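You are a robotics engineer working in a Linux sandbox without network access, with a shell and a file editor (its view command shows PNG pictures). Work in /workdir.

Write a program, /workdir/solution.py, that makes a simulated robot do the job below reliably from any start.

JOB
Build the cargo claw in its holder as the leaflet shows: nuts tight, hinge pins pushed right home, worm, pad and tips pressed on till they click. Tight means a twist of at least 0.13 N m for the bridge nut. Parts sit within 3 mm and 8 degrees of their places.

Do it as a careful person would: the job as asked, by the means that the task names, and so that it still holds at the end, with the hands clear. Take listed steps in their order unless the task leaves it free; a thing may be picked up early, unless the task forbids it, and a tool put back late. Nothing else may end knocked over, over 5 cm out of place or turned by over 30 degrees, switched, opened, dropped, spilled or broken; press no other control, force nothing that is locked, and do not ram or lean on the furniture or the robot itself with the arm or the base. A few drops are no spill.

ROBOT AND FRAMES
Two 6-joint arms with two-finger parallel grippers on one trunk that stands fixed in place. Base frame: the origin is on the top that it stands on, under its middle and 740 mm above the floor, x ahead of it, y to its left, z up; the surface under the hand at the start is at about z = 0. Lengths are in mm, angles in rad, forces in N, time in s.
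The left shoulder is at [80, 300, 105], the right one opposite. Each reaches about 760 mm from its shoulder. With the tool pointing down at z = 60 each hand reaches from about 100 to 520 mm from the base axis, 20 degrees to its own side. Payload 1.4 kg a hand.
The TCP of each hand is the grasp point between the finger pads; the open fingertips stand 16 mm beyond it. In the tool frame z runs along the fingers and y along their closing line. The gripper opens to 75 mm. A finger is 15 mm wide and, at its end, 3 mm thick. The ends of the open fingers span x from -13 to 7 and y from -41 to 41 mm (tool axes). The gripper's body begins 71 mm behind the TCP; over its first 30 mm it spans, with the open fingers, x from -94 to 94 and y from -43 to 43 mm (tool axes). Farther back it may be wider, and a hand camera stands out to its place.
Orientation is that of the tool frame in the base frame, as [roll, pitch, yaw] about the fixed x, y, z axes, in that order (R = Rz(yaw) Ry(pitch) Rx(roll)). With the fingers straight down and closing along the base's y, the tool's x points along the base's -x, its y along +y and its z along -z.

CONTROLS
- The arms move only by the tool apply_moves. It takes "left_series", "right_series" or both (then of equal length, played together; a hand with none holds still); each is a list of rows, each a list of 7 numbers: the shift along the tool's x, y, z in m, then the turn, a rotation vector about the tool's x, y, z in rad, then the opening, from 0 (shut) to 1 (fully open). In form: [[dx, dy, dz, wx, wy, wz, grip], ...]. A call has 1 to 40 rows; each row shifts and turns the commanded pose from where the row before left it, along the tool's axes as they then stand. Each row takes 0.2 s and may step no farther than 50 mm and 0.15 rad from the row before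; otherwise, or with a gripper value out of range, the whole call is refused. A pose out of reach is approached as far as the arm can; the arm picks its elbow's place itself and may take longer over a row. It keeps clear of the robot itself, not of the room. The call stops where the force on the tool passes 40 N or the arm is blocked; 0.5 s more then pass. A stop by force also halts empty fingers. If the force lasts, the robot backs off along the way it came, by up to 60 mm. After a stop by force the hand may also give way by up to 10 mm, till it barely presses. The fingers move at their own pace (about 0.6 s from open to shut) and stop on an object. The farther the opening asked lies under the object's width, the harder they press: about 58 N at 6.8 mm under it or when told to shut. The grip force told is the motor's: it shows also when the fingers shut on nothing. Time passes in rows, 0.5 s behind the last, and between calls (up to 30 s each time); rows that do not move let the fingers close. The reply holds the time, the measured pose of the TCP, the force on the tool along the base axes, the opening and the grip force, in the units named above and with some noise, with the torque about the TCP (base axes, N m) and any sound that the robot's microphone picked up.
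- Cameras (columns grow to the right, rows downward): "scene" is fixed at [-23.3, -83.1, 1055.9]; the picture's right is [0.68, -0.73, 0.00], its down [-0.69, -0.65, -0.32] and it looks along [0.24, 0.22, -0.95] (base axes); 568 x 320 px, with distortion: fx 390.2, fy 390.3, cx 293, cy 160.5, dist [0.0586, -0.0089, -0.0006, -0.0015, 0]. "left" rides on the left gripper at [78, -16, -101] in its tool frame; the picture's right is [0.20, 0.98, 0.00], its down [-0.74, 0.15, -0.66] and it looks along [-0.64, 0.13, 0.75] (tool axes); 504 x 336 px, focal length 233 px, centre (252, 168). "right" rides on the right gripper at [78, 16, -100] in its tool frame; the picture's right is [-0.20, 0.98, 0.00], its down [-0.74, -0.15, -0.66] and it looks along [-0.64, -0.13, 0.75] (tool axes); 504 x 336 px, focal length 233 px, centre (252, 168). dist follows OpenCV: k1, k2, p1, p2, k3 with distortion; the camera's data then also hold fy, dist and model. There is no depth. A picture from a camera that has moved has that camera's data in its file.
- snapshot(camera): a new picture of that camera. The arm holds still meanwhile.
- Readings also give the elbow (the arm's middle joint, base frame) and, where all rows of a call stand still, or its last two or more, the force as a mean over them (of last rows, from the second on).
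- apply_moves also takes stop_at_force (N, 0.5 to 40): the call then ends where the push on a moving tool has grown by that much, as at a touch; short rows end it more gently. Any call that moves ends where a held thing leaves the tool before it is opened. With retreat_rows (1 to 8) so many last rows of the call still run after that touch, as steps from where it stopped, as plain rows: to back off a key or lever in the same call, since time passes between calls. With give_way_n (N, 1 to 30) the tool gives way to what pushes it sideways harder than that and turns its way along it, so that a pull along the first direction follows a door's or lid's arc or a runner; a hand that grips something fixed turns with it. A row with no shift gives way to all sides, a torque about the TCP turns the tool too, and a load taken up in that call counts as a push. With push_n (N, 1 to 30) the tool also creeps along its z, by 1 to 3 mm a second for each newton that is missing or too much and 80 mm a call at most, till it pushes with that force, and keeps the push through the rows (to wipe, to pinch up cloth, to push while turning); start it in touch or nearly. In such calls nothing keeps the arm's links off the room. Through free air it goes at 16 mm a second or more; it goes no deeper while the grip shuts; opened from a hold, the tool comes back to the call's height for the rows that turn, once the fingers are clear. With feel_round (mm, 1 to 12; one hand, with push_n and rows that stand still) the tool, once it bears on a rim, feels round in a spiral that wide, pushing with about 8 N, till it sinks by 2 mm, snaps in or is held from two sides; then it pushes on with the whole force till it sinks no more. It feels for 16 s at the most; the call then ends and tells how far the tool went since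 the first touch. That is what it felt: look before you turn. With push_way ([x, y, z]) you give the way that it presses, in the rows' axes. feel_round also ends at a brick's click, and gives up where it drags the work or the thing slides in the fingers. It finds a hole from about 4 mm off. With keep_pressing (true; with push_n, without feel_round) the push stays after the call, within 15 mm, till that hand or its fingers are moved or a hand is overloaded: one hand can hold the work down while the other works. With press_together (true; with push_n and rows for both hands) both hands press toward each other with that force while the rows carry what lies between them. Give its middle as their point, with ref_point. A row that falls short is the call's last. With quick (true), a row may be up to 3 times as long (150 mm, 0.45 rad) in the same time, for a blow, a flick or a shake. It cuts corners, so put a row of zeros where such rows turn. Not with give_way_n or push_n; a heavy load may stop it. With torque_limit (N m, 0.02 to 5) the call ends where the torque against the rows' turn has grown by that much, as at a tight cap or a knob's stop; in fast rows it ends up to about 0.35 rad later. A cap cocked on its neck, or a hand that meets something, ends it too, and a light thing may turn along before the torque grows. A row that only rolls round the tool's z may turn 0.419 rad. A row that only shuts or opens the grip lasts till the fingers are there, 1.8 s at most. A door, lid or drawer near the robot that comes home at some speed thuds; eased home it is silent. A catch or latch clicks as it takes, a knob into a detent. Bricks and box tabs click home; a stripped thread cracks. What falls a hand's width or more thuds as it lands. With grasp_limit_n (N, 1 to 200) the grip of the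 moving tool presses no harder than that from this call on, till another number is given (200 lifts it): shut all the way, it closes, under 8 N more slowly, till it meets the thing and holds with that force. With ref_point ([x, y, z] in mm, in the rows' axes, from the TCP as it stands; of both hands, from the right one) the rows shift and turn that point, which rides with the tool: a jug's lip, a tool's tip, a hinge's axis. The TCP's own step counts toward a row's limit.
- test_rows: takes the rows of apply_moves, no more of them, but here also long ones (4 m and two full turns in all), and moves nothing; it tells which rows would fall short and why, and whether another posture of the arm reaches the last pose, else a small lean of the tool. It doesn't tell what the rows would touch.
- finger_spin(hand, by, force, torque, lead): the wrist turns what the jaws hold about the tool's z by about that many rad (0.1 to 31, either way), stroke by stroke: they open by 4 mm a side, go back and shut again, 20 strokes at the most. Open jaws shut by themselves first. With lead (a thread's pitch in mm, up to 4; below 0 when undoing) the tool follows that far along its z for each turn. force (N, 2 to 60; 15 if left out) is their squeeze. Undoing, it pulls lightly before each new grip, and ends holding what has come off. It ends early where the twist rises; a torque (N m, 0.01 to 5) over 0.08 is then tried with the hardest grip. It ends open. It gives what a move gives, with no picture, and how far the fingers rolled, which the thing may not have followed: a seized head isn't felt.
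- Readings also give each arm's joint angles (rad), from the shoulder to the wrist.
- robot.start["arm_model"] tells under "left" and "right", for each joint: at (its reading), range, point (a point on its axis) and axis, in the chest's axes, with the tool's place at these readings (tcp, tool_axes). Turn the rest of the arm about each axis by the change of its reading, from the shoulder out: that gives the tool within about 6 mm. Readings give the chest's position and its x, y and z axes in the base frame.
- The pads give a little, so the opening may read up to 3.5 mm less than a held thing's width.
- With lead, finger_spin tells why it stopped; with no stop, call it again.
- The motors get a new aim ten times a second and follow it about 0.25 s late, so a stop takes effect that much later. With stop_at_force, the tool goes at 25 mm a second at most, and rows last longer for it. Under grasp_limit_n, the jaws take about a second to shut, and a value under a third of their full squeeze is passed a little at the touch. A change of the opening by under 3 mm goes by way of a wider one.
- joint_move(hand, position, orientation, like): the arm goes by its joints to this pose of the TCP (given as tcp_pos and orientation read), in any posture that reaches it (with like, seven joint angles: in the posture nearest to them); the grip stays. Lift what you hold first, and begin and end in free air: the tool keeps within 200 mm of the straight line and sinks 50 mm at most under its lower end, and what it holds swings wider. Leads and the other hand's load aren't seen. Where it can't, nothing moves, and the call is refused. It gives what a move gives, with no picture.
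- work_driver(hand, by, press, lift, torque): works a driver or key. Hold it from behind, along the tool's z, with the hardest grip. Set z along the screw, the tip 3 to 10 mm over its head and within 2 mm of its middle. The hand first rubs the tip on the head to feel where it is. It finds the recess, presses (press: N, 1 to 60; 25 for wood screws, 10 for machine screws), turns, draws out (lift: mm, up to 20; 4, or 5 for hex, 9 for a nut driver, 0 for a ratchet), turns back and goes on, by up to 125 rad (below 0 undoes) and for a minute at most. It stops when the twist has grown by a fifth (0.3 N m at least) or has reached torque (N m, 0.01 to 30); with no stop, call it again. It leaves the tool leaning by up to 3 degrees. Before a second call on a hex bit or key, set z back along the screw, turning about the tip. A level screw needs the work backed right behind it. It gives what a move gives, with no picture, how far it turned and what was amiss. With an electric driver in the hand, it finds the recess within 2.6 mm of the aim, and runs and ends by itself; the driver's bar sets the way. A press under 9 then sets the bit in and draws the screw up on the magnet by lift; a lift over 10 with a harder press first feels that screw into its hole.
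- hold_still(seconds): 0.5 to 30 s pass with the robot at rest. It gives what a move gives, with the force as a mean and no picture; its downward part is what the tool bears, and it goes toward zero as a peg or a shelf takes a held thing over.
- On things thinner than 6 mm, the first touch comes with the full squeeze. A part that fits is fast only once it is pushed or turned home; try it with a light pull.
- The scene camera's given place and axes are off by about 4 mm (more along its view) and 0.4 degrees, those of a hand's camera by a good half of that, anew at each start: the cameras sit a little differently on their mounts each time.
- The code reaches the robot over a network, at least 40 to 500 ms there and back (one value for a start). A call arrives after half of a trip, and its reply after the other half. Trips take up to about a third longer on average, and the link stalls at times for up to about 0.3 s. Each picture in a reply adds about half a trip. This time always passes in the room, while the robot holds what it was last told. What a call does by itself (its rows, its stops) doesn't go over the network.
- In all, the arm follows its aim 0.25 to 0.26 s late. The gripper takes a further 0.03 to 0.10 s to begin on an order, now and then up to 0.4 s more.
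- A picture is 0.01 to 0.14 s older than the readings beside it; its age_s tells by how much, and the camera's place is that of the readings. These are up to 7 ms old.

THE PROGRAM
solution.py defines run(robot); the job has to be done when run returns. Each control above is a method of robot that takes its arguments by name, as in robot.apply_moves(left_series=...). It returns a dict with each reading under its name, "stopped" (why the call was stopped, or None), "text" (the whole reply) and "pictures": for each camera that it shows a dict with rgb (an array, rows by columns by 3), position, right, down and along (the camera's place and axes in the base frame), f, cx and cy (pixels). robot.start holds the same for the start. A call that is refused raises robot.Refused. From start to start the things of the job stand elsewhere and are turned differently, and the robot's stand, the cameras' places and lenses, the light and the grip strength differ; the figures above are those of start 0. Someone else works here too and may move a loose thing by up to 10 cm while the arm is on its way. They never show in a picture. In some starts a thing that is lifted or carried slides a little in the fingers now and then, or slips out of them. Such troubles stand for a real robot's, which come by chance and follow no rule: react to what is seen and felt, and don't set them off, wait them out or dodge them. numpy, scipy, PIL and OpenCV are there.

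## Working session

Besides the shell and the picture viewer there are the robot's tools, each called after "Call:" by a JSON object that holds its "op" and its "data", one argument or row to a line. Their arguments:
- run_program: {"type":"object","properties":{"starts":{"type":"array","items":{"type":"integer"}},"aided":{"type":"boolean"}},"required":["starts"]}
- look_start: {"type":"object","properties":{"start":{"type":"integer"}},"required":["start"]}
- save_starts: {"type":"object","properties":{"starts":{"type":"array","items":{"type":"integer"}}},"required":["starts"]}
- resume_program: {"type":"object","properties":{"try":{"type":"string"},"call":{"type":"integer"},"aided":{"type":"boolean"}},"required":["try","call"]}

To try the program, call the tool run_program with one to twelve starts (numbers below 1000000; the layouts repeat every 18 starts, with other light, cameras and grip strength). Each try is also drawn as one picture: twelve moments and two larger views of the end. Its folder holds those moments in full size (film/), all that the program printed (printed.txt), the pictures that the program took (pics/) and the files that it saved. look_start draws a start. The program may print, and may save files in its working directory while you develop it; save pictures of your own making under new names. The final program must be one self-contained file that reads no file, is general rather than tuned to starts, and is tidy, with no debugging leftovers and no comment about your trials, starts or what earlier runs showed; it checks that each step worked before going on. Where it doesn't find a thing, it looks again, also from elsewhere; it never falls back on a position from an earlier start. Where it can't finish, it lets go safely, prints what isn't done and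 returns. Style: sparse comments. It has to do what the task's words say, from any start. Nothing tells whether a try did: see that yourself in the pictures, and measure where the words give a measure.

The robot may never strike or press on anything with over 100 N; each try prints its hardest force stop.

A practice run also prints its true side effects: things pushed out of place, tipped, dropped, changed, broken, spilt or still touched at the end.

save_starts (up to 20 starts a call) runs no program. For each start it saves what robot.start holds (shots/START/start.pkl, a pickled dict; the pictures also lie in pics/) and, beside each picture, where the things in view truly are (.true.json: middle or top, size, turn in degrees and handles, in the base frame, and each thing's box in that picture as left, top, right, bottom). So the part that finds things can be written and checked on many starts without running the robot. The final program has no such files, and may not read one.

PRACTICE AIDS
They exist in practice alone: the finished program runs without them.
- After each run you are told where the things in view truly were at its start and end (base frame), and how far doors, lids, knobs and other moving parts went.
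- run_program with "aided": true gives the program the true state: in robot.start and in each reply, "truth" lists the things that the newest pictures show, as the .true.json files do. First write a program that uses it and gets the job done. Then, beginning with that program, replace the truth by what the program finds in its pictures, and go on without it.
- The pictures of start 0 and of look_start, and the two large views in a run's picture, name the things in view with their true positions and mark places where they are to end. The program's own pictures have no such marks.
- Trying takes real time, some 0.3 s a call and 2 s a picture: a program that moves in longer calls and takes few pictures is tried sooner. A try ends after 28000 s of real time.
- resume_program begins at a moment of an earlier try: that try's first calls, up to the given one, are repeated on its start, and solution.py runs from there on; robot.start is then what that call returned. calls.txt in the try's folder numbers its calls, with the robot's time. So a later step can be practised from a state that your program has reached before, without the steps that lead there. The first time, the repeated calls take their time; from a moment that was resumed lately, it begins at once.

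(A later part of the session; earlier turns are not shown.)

```bash
cd /workdir; for d in runs/023_*; do echo "== $d $(grep -c MOVE $d/log.txt) moves; $(grep END $d/log.txt)"; grep "SETBACK\|FAILED\|CRASH\|CAPPED\|FOUND\|turned round" $d/log.txt | cut -c1-75 | sed 's/SETBACK //; s/  */ /g' | tr '\n' ';'; echo; done
```

```text
== runs/023_start36 28 moves; END 1799.4 212 cpu 178 rss 284
223 the arm was stopped on its way;240 the hand did not get through;1169 the arm was stopped on its way;1669 the arm was stopped on its way;1669 the tip slipped out;FOUND 1702 tip 0.81 False [ 345.41 -195.65 4.8 ] [-0.99 0.16 0.03] [-0;
== runs/023_start37 31 moves; END 2160.2 297 cpu 207 rss 316
 servo turned round 0.0 0.6777777777777778;812 the pad slipped out;FOUND 905 pad 0.82 False [ 427.65 -595.84 10.96] [ 0.96 0.24 -0.12] [-0.;FOUND 961 pad 0.82 False [ 184.45 -507.43 11.14] [-0.71 -0.7 0.01] [-0.;971 the pad has to be reached another way;1070 the arm was stopped on its way;1070 the finger slipped out;FOUND 1102 finger 0.77 False [ 396.88 -544.15 5.25] [-0.08 -1. 0.02] ;FOUND 1161 finger 0.79 False [ 160.56 -524.82 5.79] [0.56 0.83 0.02] [ 0;FOUND 1697 tip 0.83 False [ 451.02 -460.38 6.34] [0.96 0.28 0.08] [ 0.27;FOUND 1753 tip 0.84 False [ 183.24 -506.32 7.33] [-0.97 -0.25 -0.02] [ 0;1776 the tip cannot be seated as it is held;FOUND 1803 tip 0.84 False [ 182.29 -511.51 6.37] [-0.96 -0.27 0.01] [ 0;1823 the tip cannot be seated as it is held;FOUND 1851 tip 0.83 False [ 182.59 -512.29 6.44] [-0.96 -0.27 0.02] [ 0;
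== runs/023_start38 22 moves; END 1621.3 188 cpu 132 rss 270
255 the arm was stopped on its way;255 the bridge slipped out;FOUND 276 bridge 0.88 True [326.16 -44.91 9.6 ] [0. 0. 1.] [0.89 0.46 0. ;
== runs/023_start39 25 moves; END 2450.9 327 cpu 230 rss 292
866 the pad is not where it was;FOUND 896 pad 0.91 True [ 164.92 -327.09 8.6 ] [0. 0. 1.] [-0.41 0.91 ;1269 the finger does not go in;FOUND 1315 finger 0.82 True [125.94 9.03 51.1 ] [0. 0. 1.] [-0.03 1. ;2209 the tip does not go in;FOUND 2254 tip 0.82 True [122.97 73.43 10.6 ] [0. 0. 1.] [-1. -0.01 0.;CAPPED;
== runs/023_start41 31 moves; END 2255.4 257 cpu 236 rss 325
FOUND 1156 finger 0.75 False [189.99 -0.53 27.55] [0.81 0.47 0.34] [ 0.3 ;1378 the arm was stopped on its way;1378 the pin slipped out;FOUND 1408 pin 0.71 False [216.65 -28.83 23.9 ] [ 0.99 0.13 -0.01] [0.01 ;1730 the arm was stopped on its way;1730 the pin slipped out;FOUND 1749 pin 0.83 True [326.82 85.88 6.3 ] [0. 0. 1.] [0.99 0.13 0. ];1878 the arm was stopped on its way;1878 the tip slipped out;FOUND 1903 tip 0.81 False [ 509.59 -101.64 6.21] [0.98 0.18 0.02] [-0.01;FOUND 1972 tip 0.84 False [151.7 1.05 6.26] [-0.63 0.77 -0.03] [-0.05;
== runs/023_start43 26 moves; END 1881.5 225 cpu 179 rss 287
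1600 the arm was stopped on its way;1600 the tip slipped out;FOUND 1618 tip 0.84 False [ 421.34 -393.14 8.13] [ 0.76 -0.65 0.02] [-0;FOUND 1685 tip 0.84 False [152.34 9.59 6.31] [ 0.43 0.9 -0.01] [-0.07;
== runs/023_start44 32 moves; END 2451.1 276 cpu 294 rss 296
113 the arm was stopped on its way;113 the servo slipped out;FOUND 136 servo 0.73 False [190.41 -52.61 7.53] [-0.82 0.57 0.02] [ 0.0;308 the arm was stopped on its way;316 the hand did not get through;1041 the arm was stopped on its way;1041 the finger slipped out;FOUND 1063 finger 0.78 False [220.62 14.77 6.06] [0.7 0.71 0.02] [ 0.71;1183 the finger is not where it was;FOUND 1205 finger 0.79 False [164.14 -13.73 6.82] [ 0.69 0.72 -0.03] [ 0;1564 the jaws did not get round the pin;1592 the jaws did not get round the pin;1622 the jaws did not get round the pin;1655 the jaws did not get round the pin;1686 the jaws did not get round the pin;1717 the jaws did not get round the pin;1745 the jaws did not get round the pin;1774 the jaws did not get round the pin;FAILED 1774 pins the jaws did not get round the pin;2105 the tip does not go in;FOUND 2150 tip 0.85 True [306.01 -34.23 10.6 ] [0. 0. 1.] [-0.86 0.52 0.;2432 the hand did not get through;CAPPED;
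== runs/023_start45 25 moves; END 1809.0 222 cpu 211 rss 282
269 the nut is not where it was;FOUND 294 nut 0.88 True [ 350.9 -223.03 7.65] [0. 0. 1.] [ 0.21 -0.98 ;1053 the finger is not where it was;1183 the pin cannot be made out in the hand;FOUND 1218 pin 0.84 True [369.73 111.73 6.3 ] [0. 0. 1.] [ 1. -0.02 0.;
== runs/023_start48 24 moves; END 1731.2 208 cpu 156 rss 267
261 the bush is not where it was;
== runs/023_start49 27 moves; END 1987.9 222 cpu 181 rss 272
375 the nut is not where it was;1091 the arm was stopped on its way;1091 the finger slipped out;FOUND 1113 finger 0.79 False [242.35 23.18 19.91] [0.93 0.23 0.29] [-0.25;
== runs/023_start50 22 moves; END 1625.6 194 cpu 144 rss 270

== runs/023_start52 24 moves; END 2101.6 209 cpu 162 rss 265
1454 the pin has to be reached another way;
```

```bash
cd /workdir; wc -l src/*.py; cat src/j_hand.py
```

```text
   115 src/a_math.py
   171 src/b_solid.py
   197 src/c_fit.py
   427 src/d_arm.py
   181 src/e_parts.py
   291 src/f_world.py
   124 src/f_zfallen.py
    95 src/g_space.py
   246 src/h_bench.py
   198 src/i_plan.py
   400 src/j_hand.py
   297 src/k_job.py
  2742 total
# ---------------------------------------------------------------- picking and placing

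GAP, OVER = 2.5, 5
AIMS = np.moveaxis(np.mgrid[-6:6.1:0.25, -6:6.1:0.25], 0, -1)


def passing(offsets, room):
    """The chance that a nose so far off its line gets past a ledge."""
    return 1 / (1 + norm(offsets / room, axis=-1) ** 6)


class Handler(Planner):
    """Takes parts up and brings them into their seats."""

    def go(self, arm, speed, *goals, rest=1):
        """Moves along straight lines through true tool poses."""
        path = np.vstack([arm.line(b, a) for a, b in zip((arm.tool(), *goals), goals)])
        if arm.link.room(path).min() < -0.03 or not arm.follow(path, speed, None, rest):
            raise Setback("the hand did not get through")

    def leave(self, arm, speed=50):
        """Goes back out of a tight place, the way that the hand came."""
        refuge, arm.refuge = arm.refuge, None
        if refuge is not None:
            reachable = arm.link.room(arm.line(refuge)).min() > -0.03
            self.go(arm, speed, refuge if reachable else arm.tool() @ shift(z=-25), rest=2)

    def in_jaws(self, part, cov):
        """Turns a covariance about the pinch, in the tool's axes, into one of the held part."""
        A = adjoint(inv(part.local()) @ shift(*PINCH))
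        cov = A @ cov @ A.T
        if part.kind.round:
            cov[5] = cov[:, 5] = 0
        return cov

    def slide(self, part, mm, deg):
        """Covariance of a slide between the jaws, which goes mostly downward."""
        down = np.r_[part.parent.tool()[2, :3] * [1, 0, 1], 0, 0, 0] * mm
        return self.in_jaws(part, spread([0.6 * mm, 0.1 * mm, 0.6 * mm], [0.2 * deg, deg, 0.2 * deg]) + np.outer(down, down))

    def unsure_grip(self, part):
        """Covariance of a part just grasped; the camera tells least along its line of sight."""
        ray = unit(PINCH - part.parent.lens[:3, 3])
        ray = np.r_[ray * [1, 0, 1] * 0.75 / np.clip(-part.parent.tool()[2, :3] @ ray, 0.3, 0.68), 0, 0, 0]
        return self.in_jaws(part, spread([0.5, 0.22, 0.5], [0.6, 1, 0.6]) + np.outer(ray, ray))

    def forget(self, part):
        self.lost[part.kind.name] = part.centre()
        self.ghosts += [(part.kind, part.pose())] * (part.parent is None)
        if part.seat:
            part.seat.part = None
        if part in self.things:
            self.things.remove(part)

    def check_grip(self, arm):
        if arm.held and not arm.grips(arm.held.width):
            part, arm.held = arm.held, None
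            self.forget(part)
            raise Setback(f"the {part.kind.name} slipped out")

    def gauge(self, view, parent=None):
        """Measures the holder, and a part in it that the next one goes onto."""
        if view.sees(self.holder, 1):
            view.take_bearings(self.holder)
        if parent not in (None, self.holder) and view.sees(parent, 1):
            self.belief.loosen(parent.block, parent.seat.play / 12)
            fit, slack = view.measure(parent, surprise=3.5), 16 * parent.seat.play
            if not fit.good and (wide := view.fit(parent, slack)).alike and wide.score > max(0.55, fit.score + 0.1):
                log("    parent moved", wide.change * [1, 1, 1, 57, 57, 57], "%.2f %.2f" % (fit.score, wide.score))  #dev
                self.belief.loosen(parent.block, slack)
                view.take(wide)

    def sight(self, arm, seat=None, pressed=False):
        """Measures the held part, which may have slid, and what its seat belongs to. False if the part is amiss."""
        self.check_grip(arm)
        view, part, tries = View(arm, self.things), arm.held, []
        if seat:
            self.gauge(view, seat.parent)
        for handicap, mm, deg in ((0, 0.05, 1.2 if pressed else 0.2), (0.1, 2, 5), (0.14, 5, 12)):
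            cov = self.slide(part, mm, deg)
            fit = view.fit(part, cov)
            rise = part.pose()[2, :3] @ (apply(twist(fit.change), part.middle) - part.middle)
            handicap += 0.03 * max(fit.surprise - 2.5, 0) + 0.1 * (rise > 1.5 and not pressed)
            tries.append((fit.score * fit.alike - handicap, cov, fit))
            hidden = tries[0][2].shown < 0.65 * part.shown
            if hidden or tries[-1][0] > part.score - 0.08:
                break
        _, cov, fit = max(tries, key=lambda one: one[0])
        fit.good = fit.score > 0.4 and (fit.alike or fit.surprise < 3 and fit.count > 15)
        if fit.good:
            self.belief.loosen(part.block, cov)
            view.take(fit)
            part.score, part.shown = fit.score, part.shown or fit.shown
        show(view, [(part, fit)] + FITS)  #dev
        if fit is not tries[0][2]: log("    slid", fit.good, fit.change * [1, 1, 1, 57, 57, 57], [round(t[2].score, 2) for t in tries])  #dev
        if hidden: log("    hidden %.2f %.2f" % (fit.shown, part.shown))  #dev
        return fit.good or hidden

    def approach(self, move, opening):
        """Brings the open jaws round a part."""
        arm, part = move.arm, move.part
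        goal, planned = lambda: part.pose() @ move.hold, part.pose()
        self.travel(arm, arm.joints_for(moved(goal(), move.out)), opening)
        doubt = part.seat.play / 12 if part.seat else lying(part.kind, part.pose(), 1, 1.5)
        self.belief.loosen(part.block, doubt)
        view = self.look(arm)
        fit = view.measure(part, surprise=8) if part in self.things else None
        if fit: show(view, [(part, fit)])  #dev
        if not part.seat and not (fit and fit.good):
            self.forget(part)
            raise Setback(f"the {part.kind.name} is not where it was")
        arm.refuge = moved(goal(), move.out)
        way = arm.line(goal(), arm.refuge)
        if norm(untwist(inv(planned) @ part.pose()) / np.repeat([9, 0.6], 3)) > 1 or not self.terrain(arm, part).around(arm, way, hand_points(opening - 2)[::2]).all():
            arm.refuge = None
            raise Setback(f"the {part.kind.name} has to be reached another way")
        self.go(arm, 45, arm.refuge, moved(goal(), unit(move.out)), rest=2)
        view = View(arm, self.things)
        self.gauge(view)
        self.belief.loosen(part.block, doubt / 4)
        fit = view.measure(part, surprise=9)
        show(view, [(part, fit)])  #dev
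        if not fit.good and not part.seat:
            raise Setback(f"the {part.kind.name} was lost from sight")
        weight = leeway(UP, 1.7, 1.5, 2, 6 if part.kind.round else 2.5)
        arm.settle(goal(), PINCH, weight, 4)
        if norm(weight @ arm.error(goal(), PINCH)) > 3:
            raise Setback(f"the jaws did not get round the {part.kind.name}")

    def grasp(self, move):
        arm, part, opening = move.arm, move.part, move.width + move.part.gap
        self.approach(move, opening)
        error = untwist(inv(arm.tool() @ shift(*PINCH)) @ part.pose() @ move.hold @ shift(*PINCH))
        log("  closing", error * [1, 1, 1, 57, 57, 57], tell(self, part))  #dev
        arm.shut()
        log("  closed", arm.width, arm.squeeze, arm.force)  #dev
        if not arm.grips(move.width) or arm.width > move.width + 2:
            arm.wait(3, max(opening, arm.width + part.gap))
            raise Setback(f"the jaws missed the {part.kind.name}")
        part.grip = shift(*PINCH) @ twist(error * [1, 0, 1, 0, 1, 0]) @ shift(*-PINCH) @ inv(move.hold)
        part.width, part.hold = move.width, move.hold
        arm.held, arm.refuge = part, moved(arm.tool(), self.lift(part))
        self.regard(arm)

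    def regard(self, arm):
        """Starts afresh from the pose in which the held part was grasped."""
        part = arm.held
        part.put(arm, part.grip, 1e-8 * np.eye(6))
        part.score, part.shown, part.exit, part.gap = 0.65, 0, None, WIDE
        self.belief.loosen(part.block, self.unsure_grip(part))

    def pick(self, move):
        self.grasp(move)
        self.leave(move.arm, 45)
        self.sight(move.arm)

    def target(self, part, seat, turn, back, aside=(0, 0)):
        """The tool's pose that has the held part so far back from its seat, and so far off its line."""
        return moved(seat.pose() @ turn, np.r_[aside, -back] @ seat.axes()) @ inv(part.local())

    def offset(self, part, seat):
        """How far the part's nose is off its line, in two directions, and how far it has yet to go."""
        return seat.axes() @ (apply(part.pose(), seat.nose) - apply(seat.pose(), seat.nose)) * [1, 1, -1]

    def offset_change(self, part, seat):
        """The change of that offset per change of the belief."""
        W, G = part.place()
        return (seat.axes() * [[1], [1], [-1]]) @ np.c_[np.eye(3), -skew(apply(W, seat.nose))] @ (G - seat.parent.place()[1])

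    def stance_for(self, arm, seat, terrain):
        """The stance at a seat for the held part; a grip that is only a little off the planned one may count as that."""
        part, hold = arm.held, inv(arm.held.local())
        off = untwist(inv(hold) @ part.hold)
        holds = np.array([hold, hold @ twist(off / max(1, norm(off[:3]) / 3, norm(off[3:]) / 0.06))])
        exact, near = self.stances(arm, terrain, part.kind, seat.pose(), seat.turns, holds, part.width + seat.gap - 2,
                                   -seat.way() * (seat.entry + HOVER), 0.02)
        return exact if np.isfinite(exact.cost) else near

    def carry(self, arm, seat):
        """Brings the held part before its seat. Returns the stance for it."""
        part, terrain = arm.held, self.terrain(arm)
        stance = self.stance_for(arm, seat, terrain)
        if np.isinf(stance.cost):
            raise Setback(f"the {part.kind.name} cannot be seated as it is held")
        backs = seat.entry + HOVER + np.arange(0, 50, 5)
        Q = arm.joints_for(np.array([self.target(part, seat, stance.turn, back) for back in backs]))
        Q = Q[np.cumprod(arm.link.room(Q) > 0.01) > 0]
        clear = terrain.around(arm, Q, self.load_points(arm, arm.width))
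        k = np.argmax(np.minimum(clear, 10) * np.cumprod(terrain.around(arm, Q, hand_points(arm.width)) > 0))
        log("  carry", "%.1f" % stance.cost, Q[k], backs[k], clear[k], stance.out)  #dev
        self.travel(arm, Q[k])
        if not self.sight(arm, seat) and not self.sight(arm, seat) and seat.parent:
            part.suspect = True
            raise Setback(f"the {part.kind.name} cannot be made out in the hand")
        arm.refuge = self.target(part, seat, stance.turn, backs[k])
        return stance

    def chances(self, part, seat, room, misses):
        """For each of the aims, how likely it is to get the nose past a ledge that it has missed at some offsets."""
        H = self.offset_change(part, seat)[:2]
        doubt = H @ self.belief.P @ H.T + 0.6 ** 2 * np.eye(2)
        hole = (1 + ((AIMS @ inv(doubt)) * AIMS).sum(-1) / 3) ** -2.5
        for miss in misses:
            hole *= 1 - 0.9 * passing(AIMS - miss, room)
        chance = cv2.filter2D(hole, -1, passing(AIMS, room), borderType=cv2.BORDER_CONSTANT)
        return chance * np.exp(-(AIMS ** 2).sum(-1) / 40)

    def align(self, arm, seat, turn, ledge, misses):
        """Holds the nose just short of a ledge, where it has a good chance to pass. False if it stays far off."""
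        part, nose = arm.held, apply(arm.held.local(), seat.nose)
        weight = leeway(seat.way(), 1, 1.2, 1.3, 6 if part.kind.round else 1)
        weight[:3, :3] = seat.axes() / np.r_[np.clip(ledge.room / 2.5, 0.35, 1), 1.2][:, None]
        for k in range(7):
            if k in (1 if misses else 0, 4):
                self.sight(arm, seat)
            chance, offset = self.chances(part, seat, ledge.room, [miss - ledge.centre for miss in misses]), self.offset(part, seat)
            aim, off = AIMS.reshape(-1, 2)[chance.argmax()] + ledge.centre, norm(AIMS + ledge.centre - offset[:2], axis=2)
            goal = self.target(part, seat, turn, ledge.depth + GAP, aim)
            log("    align", offset, aim, "%.2f" % (chance.flat[off.argmin()] / chance.max()), np.degrees(arm.error(goal, nose)[3:]), arm.force)  #dev
            ready = abs(offset[2] - ledge.depth - GAP) < 1.5 + 0.15 * k and norm((weight @ arm.error(goal, nose))[3:]) < 1.1 + 0.2 * k
            if ready and chance.flat[off.argmin()] > (0.88 - 0.04 * k) * chance.max():
                return True
            arm.nudge(goal, nose, weight)
        return norm(self.offset(part, seat)[:2] - aim) < 4

    def skid(self, arm, seat):
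        """How far aside the nose goes when a level push is stopped: the soft wrist gives way along its own arc."""
        nose = apply(arm.held.local(), seat.nose)
        give = seat.axes() @ arm.jacobian(apply(arm.tool(), nose))[:3] @ arm.strain_for(arm.q, seat.way(), nose)
        return -3 * np.clip(give[:2] / give[2], -1, 1)

    def press(self, arm, seat, turn, ledge, vigour, sway):
        """Moves the held part on until it clicks, bears on something or is deep enough to sink by itself.
        Returns the offset at which its nose came to the ledge."""
        part, efforts = arm.held, [(force, rocking) for force in seat.presses for rocking in (False, True)]
        nose, start = apply(part.local(), seat.nose), self.offset(part, seat)
        step = max(start[2] - ledge.depth, 0) + OVER
        free = arm.advance(seat.way(), nose, step) > step - 2.5
        touch = (2 * start + self.offset(part, seat)) / 3
        for _ in range(16):
            self.check_grip(arm)
            offset = self.offset(part, seat)
            log("  pressed", free, offset, arm.force, arm.clicked)  #dev
            if self.taken(arm, seat) or offset[2] < -7:
                break
            if free and offset[2] > 1.5:
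                step = min(offset[2] + (not seat.sinks), 9)
                centre = next((ahead.centre for ahead in seat.ledges if ahead.depth < offset[2]), 0)
                aside = np.where((ledge.room < 2) & (offset[2] < ledge.depth), offset[:2], centre)
                self.go(arm, 25, self.target(part, seat, turn, offset[2] - step, aside))
                free = offset[2] - self.offset(part, seat)[2] > step - 2
                continue
            inside = seat.gate.depth - offset[2]
            fitting = [(force, rocking) for force, rocking in efforts if
                       (inside > 4 and offset[2] > seat.jams if rocking else inside > 1.5 or force == seat.presses[0])]
            if not fitting:
                break
            force, rocking = fitting[0]
            if rocking:
                log("  rock", force)  #dev
                arm.rock(0.8 * force * seat.way(), (2.5 + sway) * seat.axes()[:2], nose, 0.035 * sway)
            else:
                arm.push(force * vigour ** (inside > 1.5) * seat.way(), nose)
            free = offset[2] - self.offset(part, seat)[2] > 1.5
            if not free:
                efforts.remove(fitting[0])
        return touch[:2]

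    def taken(self, arm, seat):
        """Whether the seat has clicked, or the part is where it sinks by itself."""
        return arm.clicked if seat.clicks else seat.sinks and self.offset(arm.held, seat)[2] < 1.5

    def bearing(self, part, seat):
        """Works out which ledge has stopped the nose, and learns from that. Returns None if it passed them all."""
        H, accounts, room = self.offset_change(part, seat), [], np.array([5.0, 5.0])
        for ledge in [*seat.ledges, None]:
            mean, sd = np.array([0, 0, ledge.depth if ledge else -seat.sinks]), np.r_[np.hypot(room / 2, 0.35), 0.5]
            doubt, gap = H @ self.belief.P @ H.T + np.diag(sd ** 2), mean - self.offset(part, seat)
            accounts.append((gap @ np.linalg.solve(doubt, gap) + np.log(np.linalg.det(doubt)), ledge, mean, sd))
            room = np.minimum(room, ledge.room + abs(ledge.centre) if ledge else 0)
        misfit, ledge, mean, sd = min(accounts, key=lambda account: account[0])
        sd *= max(1, misfit / 20)
        log("  bearing", self.offset(part, seat), np.sqrt(np.diag(H @ self.belief.P @ H.T)), np.round([a[0] for a in accounts], 1), tell(self, part))  #dev
        for k in [0, 1] * (ledge is not seat.ledges[0]) + [2] * bool(ledge):
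            self.belief.learn(H[k], mean[k] - self.offset(part, seat)[k], sd[k])
        log("  learnt", self.offset(part, seat))  #dev
        return ledge

    def insert(self, arm, seat, turn):
        """Gets the held part into its seat, by sight and by what each touch tells."""
        part, arm.clicked, misses, level = arm.held, False, defaultdict(list), seat.way()[2] > -0.5
        skids = [self.skid(arm, seat)] if level else [np.zeros(2)]
        for vigour in (1, 1.25, 1.45):
            ledge, start = seat.gate, arm.refuge
            if ledge is not seat.ledges[0]:
                start = self.target(part, seat, turn, seat.entry + GAP + 2, ledge.centre)
                self.go(arm, 35, start)
                arm.settle(start, apply(part.local(), seat.nose), leeway(seat.way(), 1.2, 3, 2, 2))
            self.go(arm, 35, start, self.target(part, seat, turn, ledge.depth + GAP + 0.5, ledge.centre), rest=2)
            for count in range(6):
                missed, at_gate = misses[ledge.depth], ledge is seat.gate
                if not self.align(arm, seat, turn, ledge._replace(centre=ledge.centre - 0.45 * at_gate * np.mean(skids, 0)), missed):
                    break
                log("  aligned %.0f" % self.robot.clock, len(missed), self.offset(part, seat), np.mean(skids, 0), tell(self, part))  #dev
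                poised = self.offset(part, seat)[:2]
                touch = self.press(arm, seat, turn, ledge, vigour, 0 if at_gate else min(2.5 * len(missed), 5.5))
                if self.taken(arm, seat):
                    return
                before = self.offset(part, seat)
                self.sight(arm, seat, True)
                stop, offset = self.bearing(part, seat), self.offset(part, seat)
                if arm.clicked if seat.clicks else not stop and offset[2] < seat.slack + 0.3 * count:
                    return
                stop = stop or (ledge if seat.clicks else Ledge(offset[2], np.array([3.0, 3.0]), np.zeros(2)))
                if level and at_gate and stop is ledge:
                    missed.append(poised)
                    skids.append(offset[:2] - poised)
                else:
                    misses[stop.depth].append(touch + (offset - before)[:2] if stop is ledge else offset[:2])
                ledge = stop
            arm.relax()
            self.go(arm, 30, arm.refuge, rest=0)
            arm.sync(arm.aim)
            self.belief.loosen(part.block, self.unsure_grip(part))
            self.sight(arm, seat, True)
        part.suspect = True
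        raise Setback(f"the {part.kind.name} does not go in")

    def set_down(self, arm, seat, turn):
        part = arm.held
        goal, foot = self.target(part, seat, turn, 4), apply(part.local(), part.middle)
        self.go(arm, 35, arm.refuge, goal)
        arm.settle(goal, foot, leeway(UP, 5, 2, 1.5, 8))
        for _ in range(3):
            step = max(apply(arm.tool(), self.load_points(arm, arm.width))[:, 2].min() - TABLE, 0) + 4
            if arm.advance(-UP, foot, step) < step - 2:
                break
        log("  down", self.offset(part, seat), arm.force)  #dev
        if apply(arm.tool(), self.load_points(arm, arm.width))[:, 2].min() > 8:
            self.table[norm(CELLS - part.centre() * [1, 1, 0], axis=2) < part.radius + 30] = False
            raise Setback("something lies in the way")

    def count_in(self, part, seat):
        part.put(seat.parent, moved(seat.T, -seat.sinks * UP), seat.play)
        seat.part, part.seat = part, seat

    def unseat(self, part, T):
        """Counts a part that stands short of its seat, at T, as loose again."""
        part.put(None, T, spread(1, 1))
        part.seat.part, part.seat = None, None

    def check_seated(self, view, part, clicked):
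        seat = part.seat
        way = np.r_[part.pose()[:3, :3].T @ seat.way(), 0, 0, 0]
        home, short = view.fit(part), view.fit(part, np.outer(way, way) * 6 ** 2)
        log("  check", "%.2f %.2f %.1f" % (home.score, short.score, -short.change @ way))  #dev
        seen_short = short.alike and -short.change @ way > seat.slack and short.score > max(home.score + 0.12, 0.5)
        if not clicked if seat.clicks else seen_short:
            self.unseat(part, part.pose() @ twist(short.change))
            raise Setback(f"the {part.kind.name} is not home")

    def release(self, arm, seat, stance):
        """Lets go of a part that is in its seat or on the table, and looks whether it stays."""
        part, kind = arm.held, seat.kind
        arm.relax()
        if seat.clicks and not arm.clicked:
            arm.push(seat.presses[-1] * seat.way(), apply(part.local(), seat.nose))
            arm.relax()
        W = part.pose()
        arm.wait(2, part.width + seat.gap)
        arm.held, arm.refuge = None, moved(arm.tool(), stance.out)
        if seat.parent:
            self.count_in(part, seat)
        elif kind.stands(seat.T):
            W = kind.stood(W)
            part.put(None, W, lying(kind, W, 3, 4))
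        else:
            part.put(None, W, spread(3, 4))
            part.suspect = True
        self.leave(arm)
        view = View(arm, self.things)
        self.gauge(view)
        if seat.parent:
            self.check_seated(view, part, arm.clicked)
        fit = view.measure(part, surprise=3.5 if seat.parent else 6)
        if not seat.parent and not fit.good:
            self.belief.loosen(part.block, lying(kind, W, 10, 15))
            fit = view.measure(part, 0.58)
        show(view, FITS[::-1])  #dev
        log("  released %.0f" % self.robot.clock, part.kind.name, fit.good, self.belief.x[part.block] * [1, 1, 1, 57, 57, 57], tell(self, part))  #dev
        if not seat.parent and (part.suspect or not fit.good):
            self.forget(part)

    def place(self, arm, seat):
        stance = self.carry(arm, seat)
        if seat.parent:
            self.insert(arm, seat, stance.turn)
        else:
            self.set_down(arm, seat, stance.turn)
        self.release(arm, seat, stance)
```

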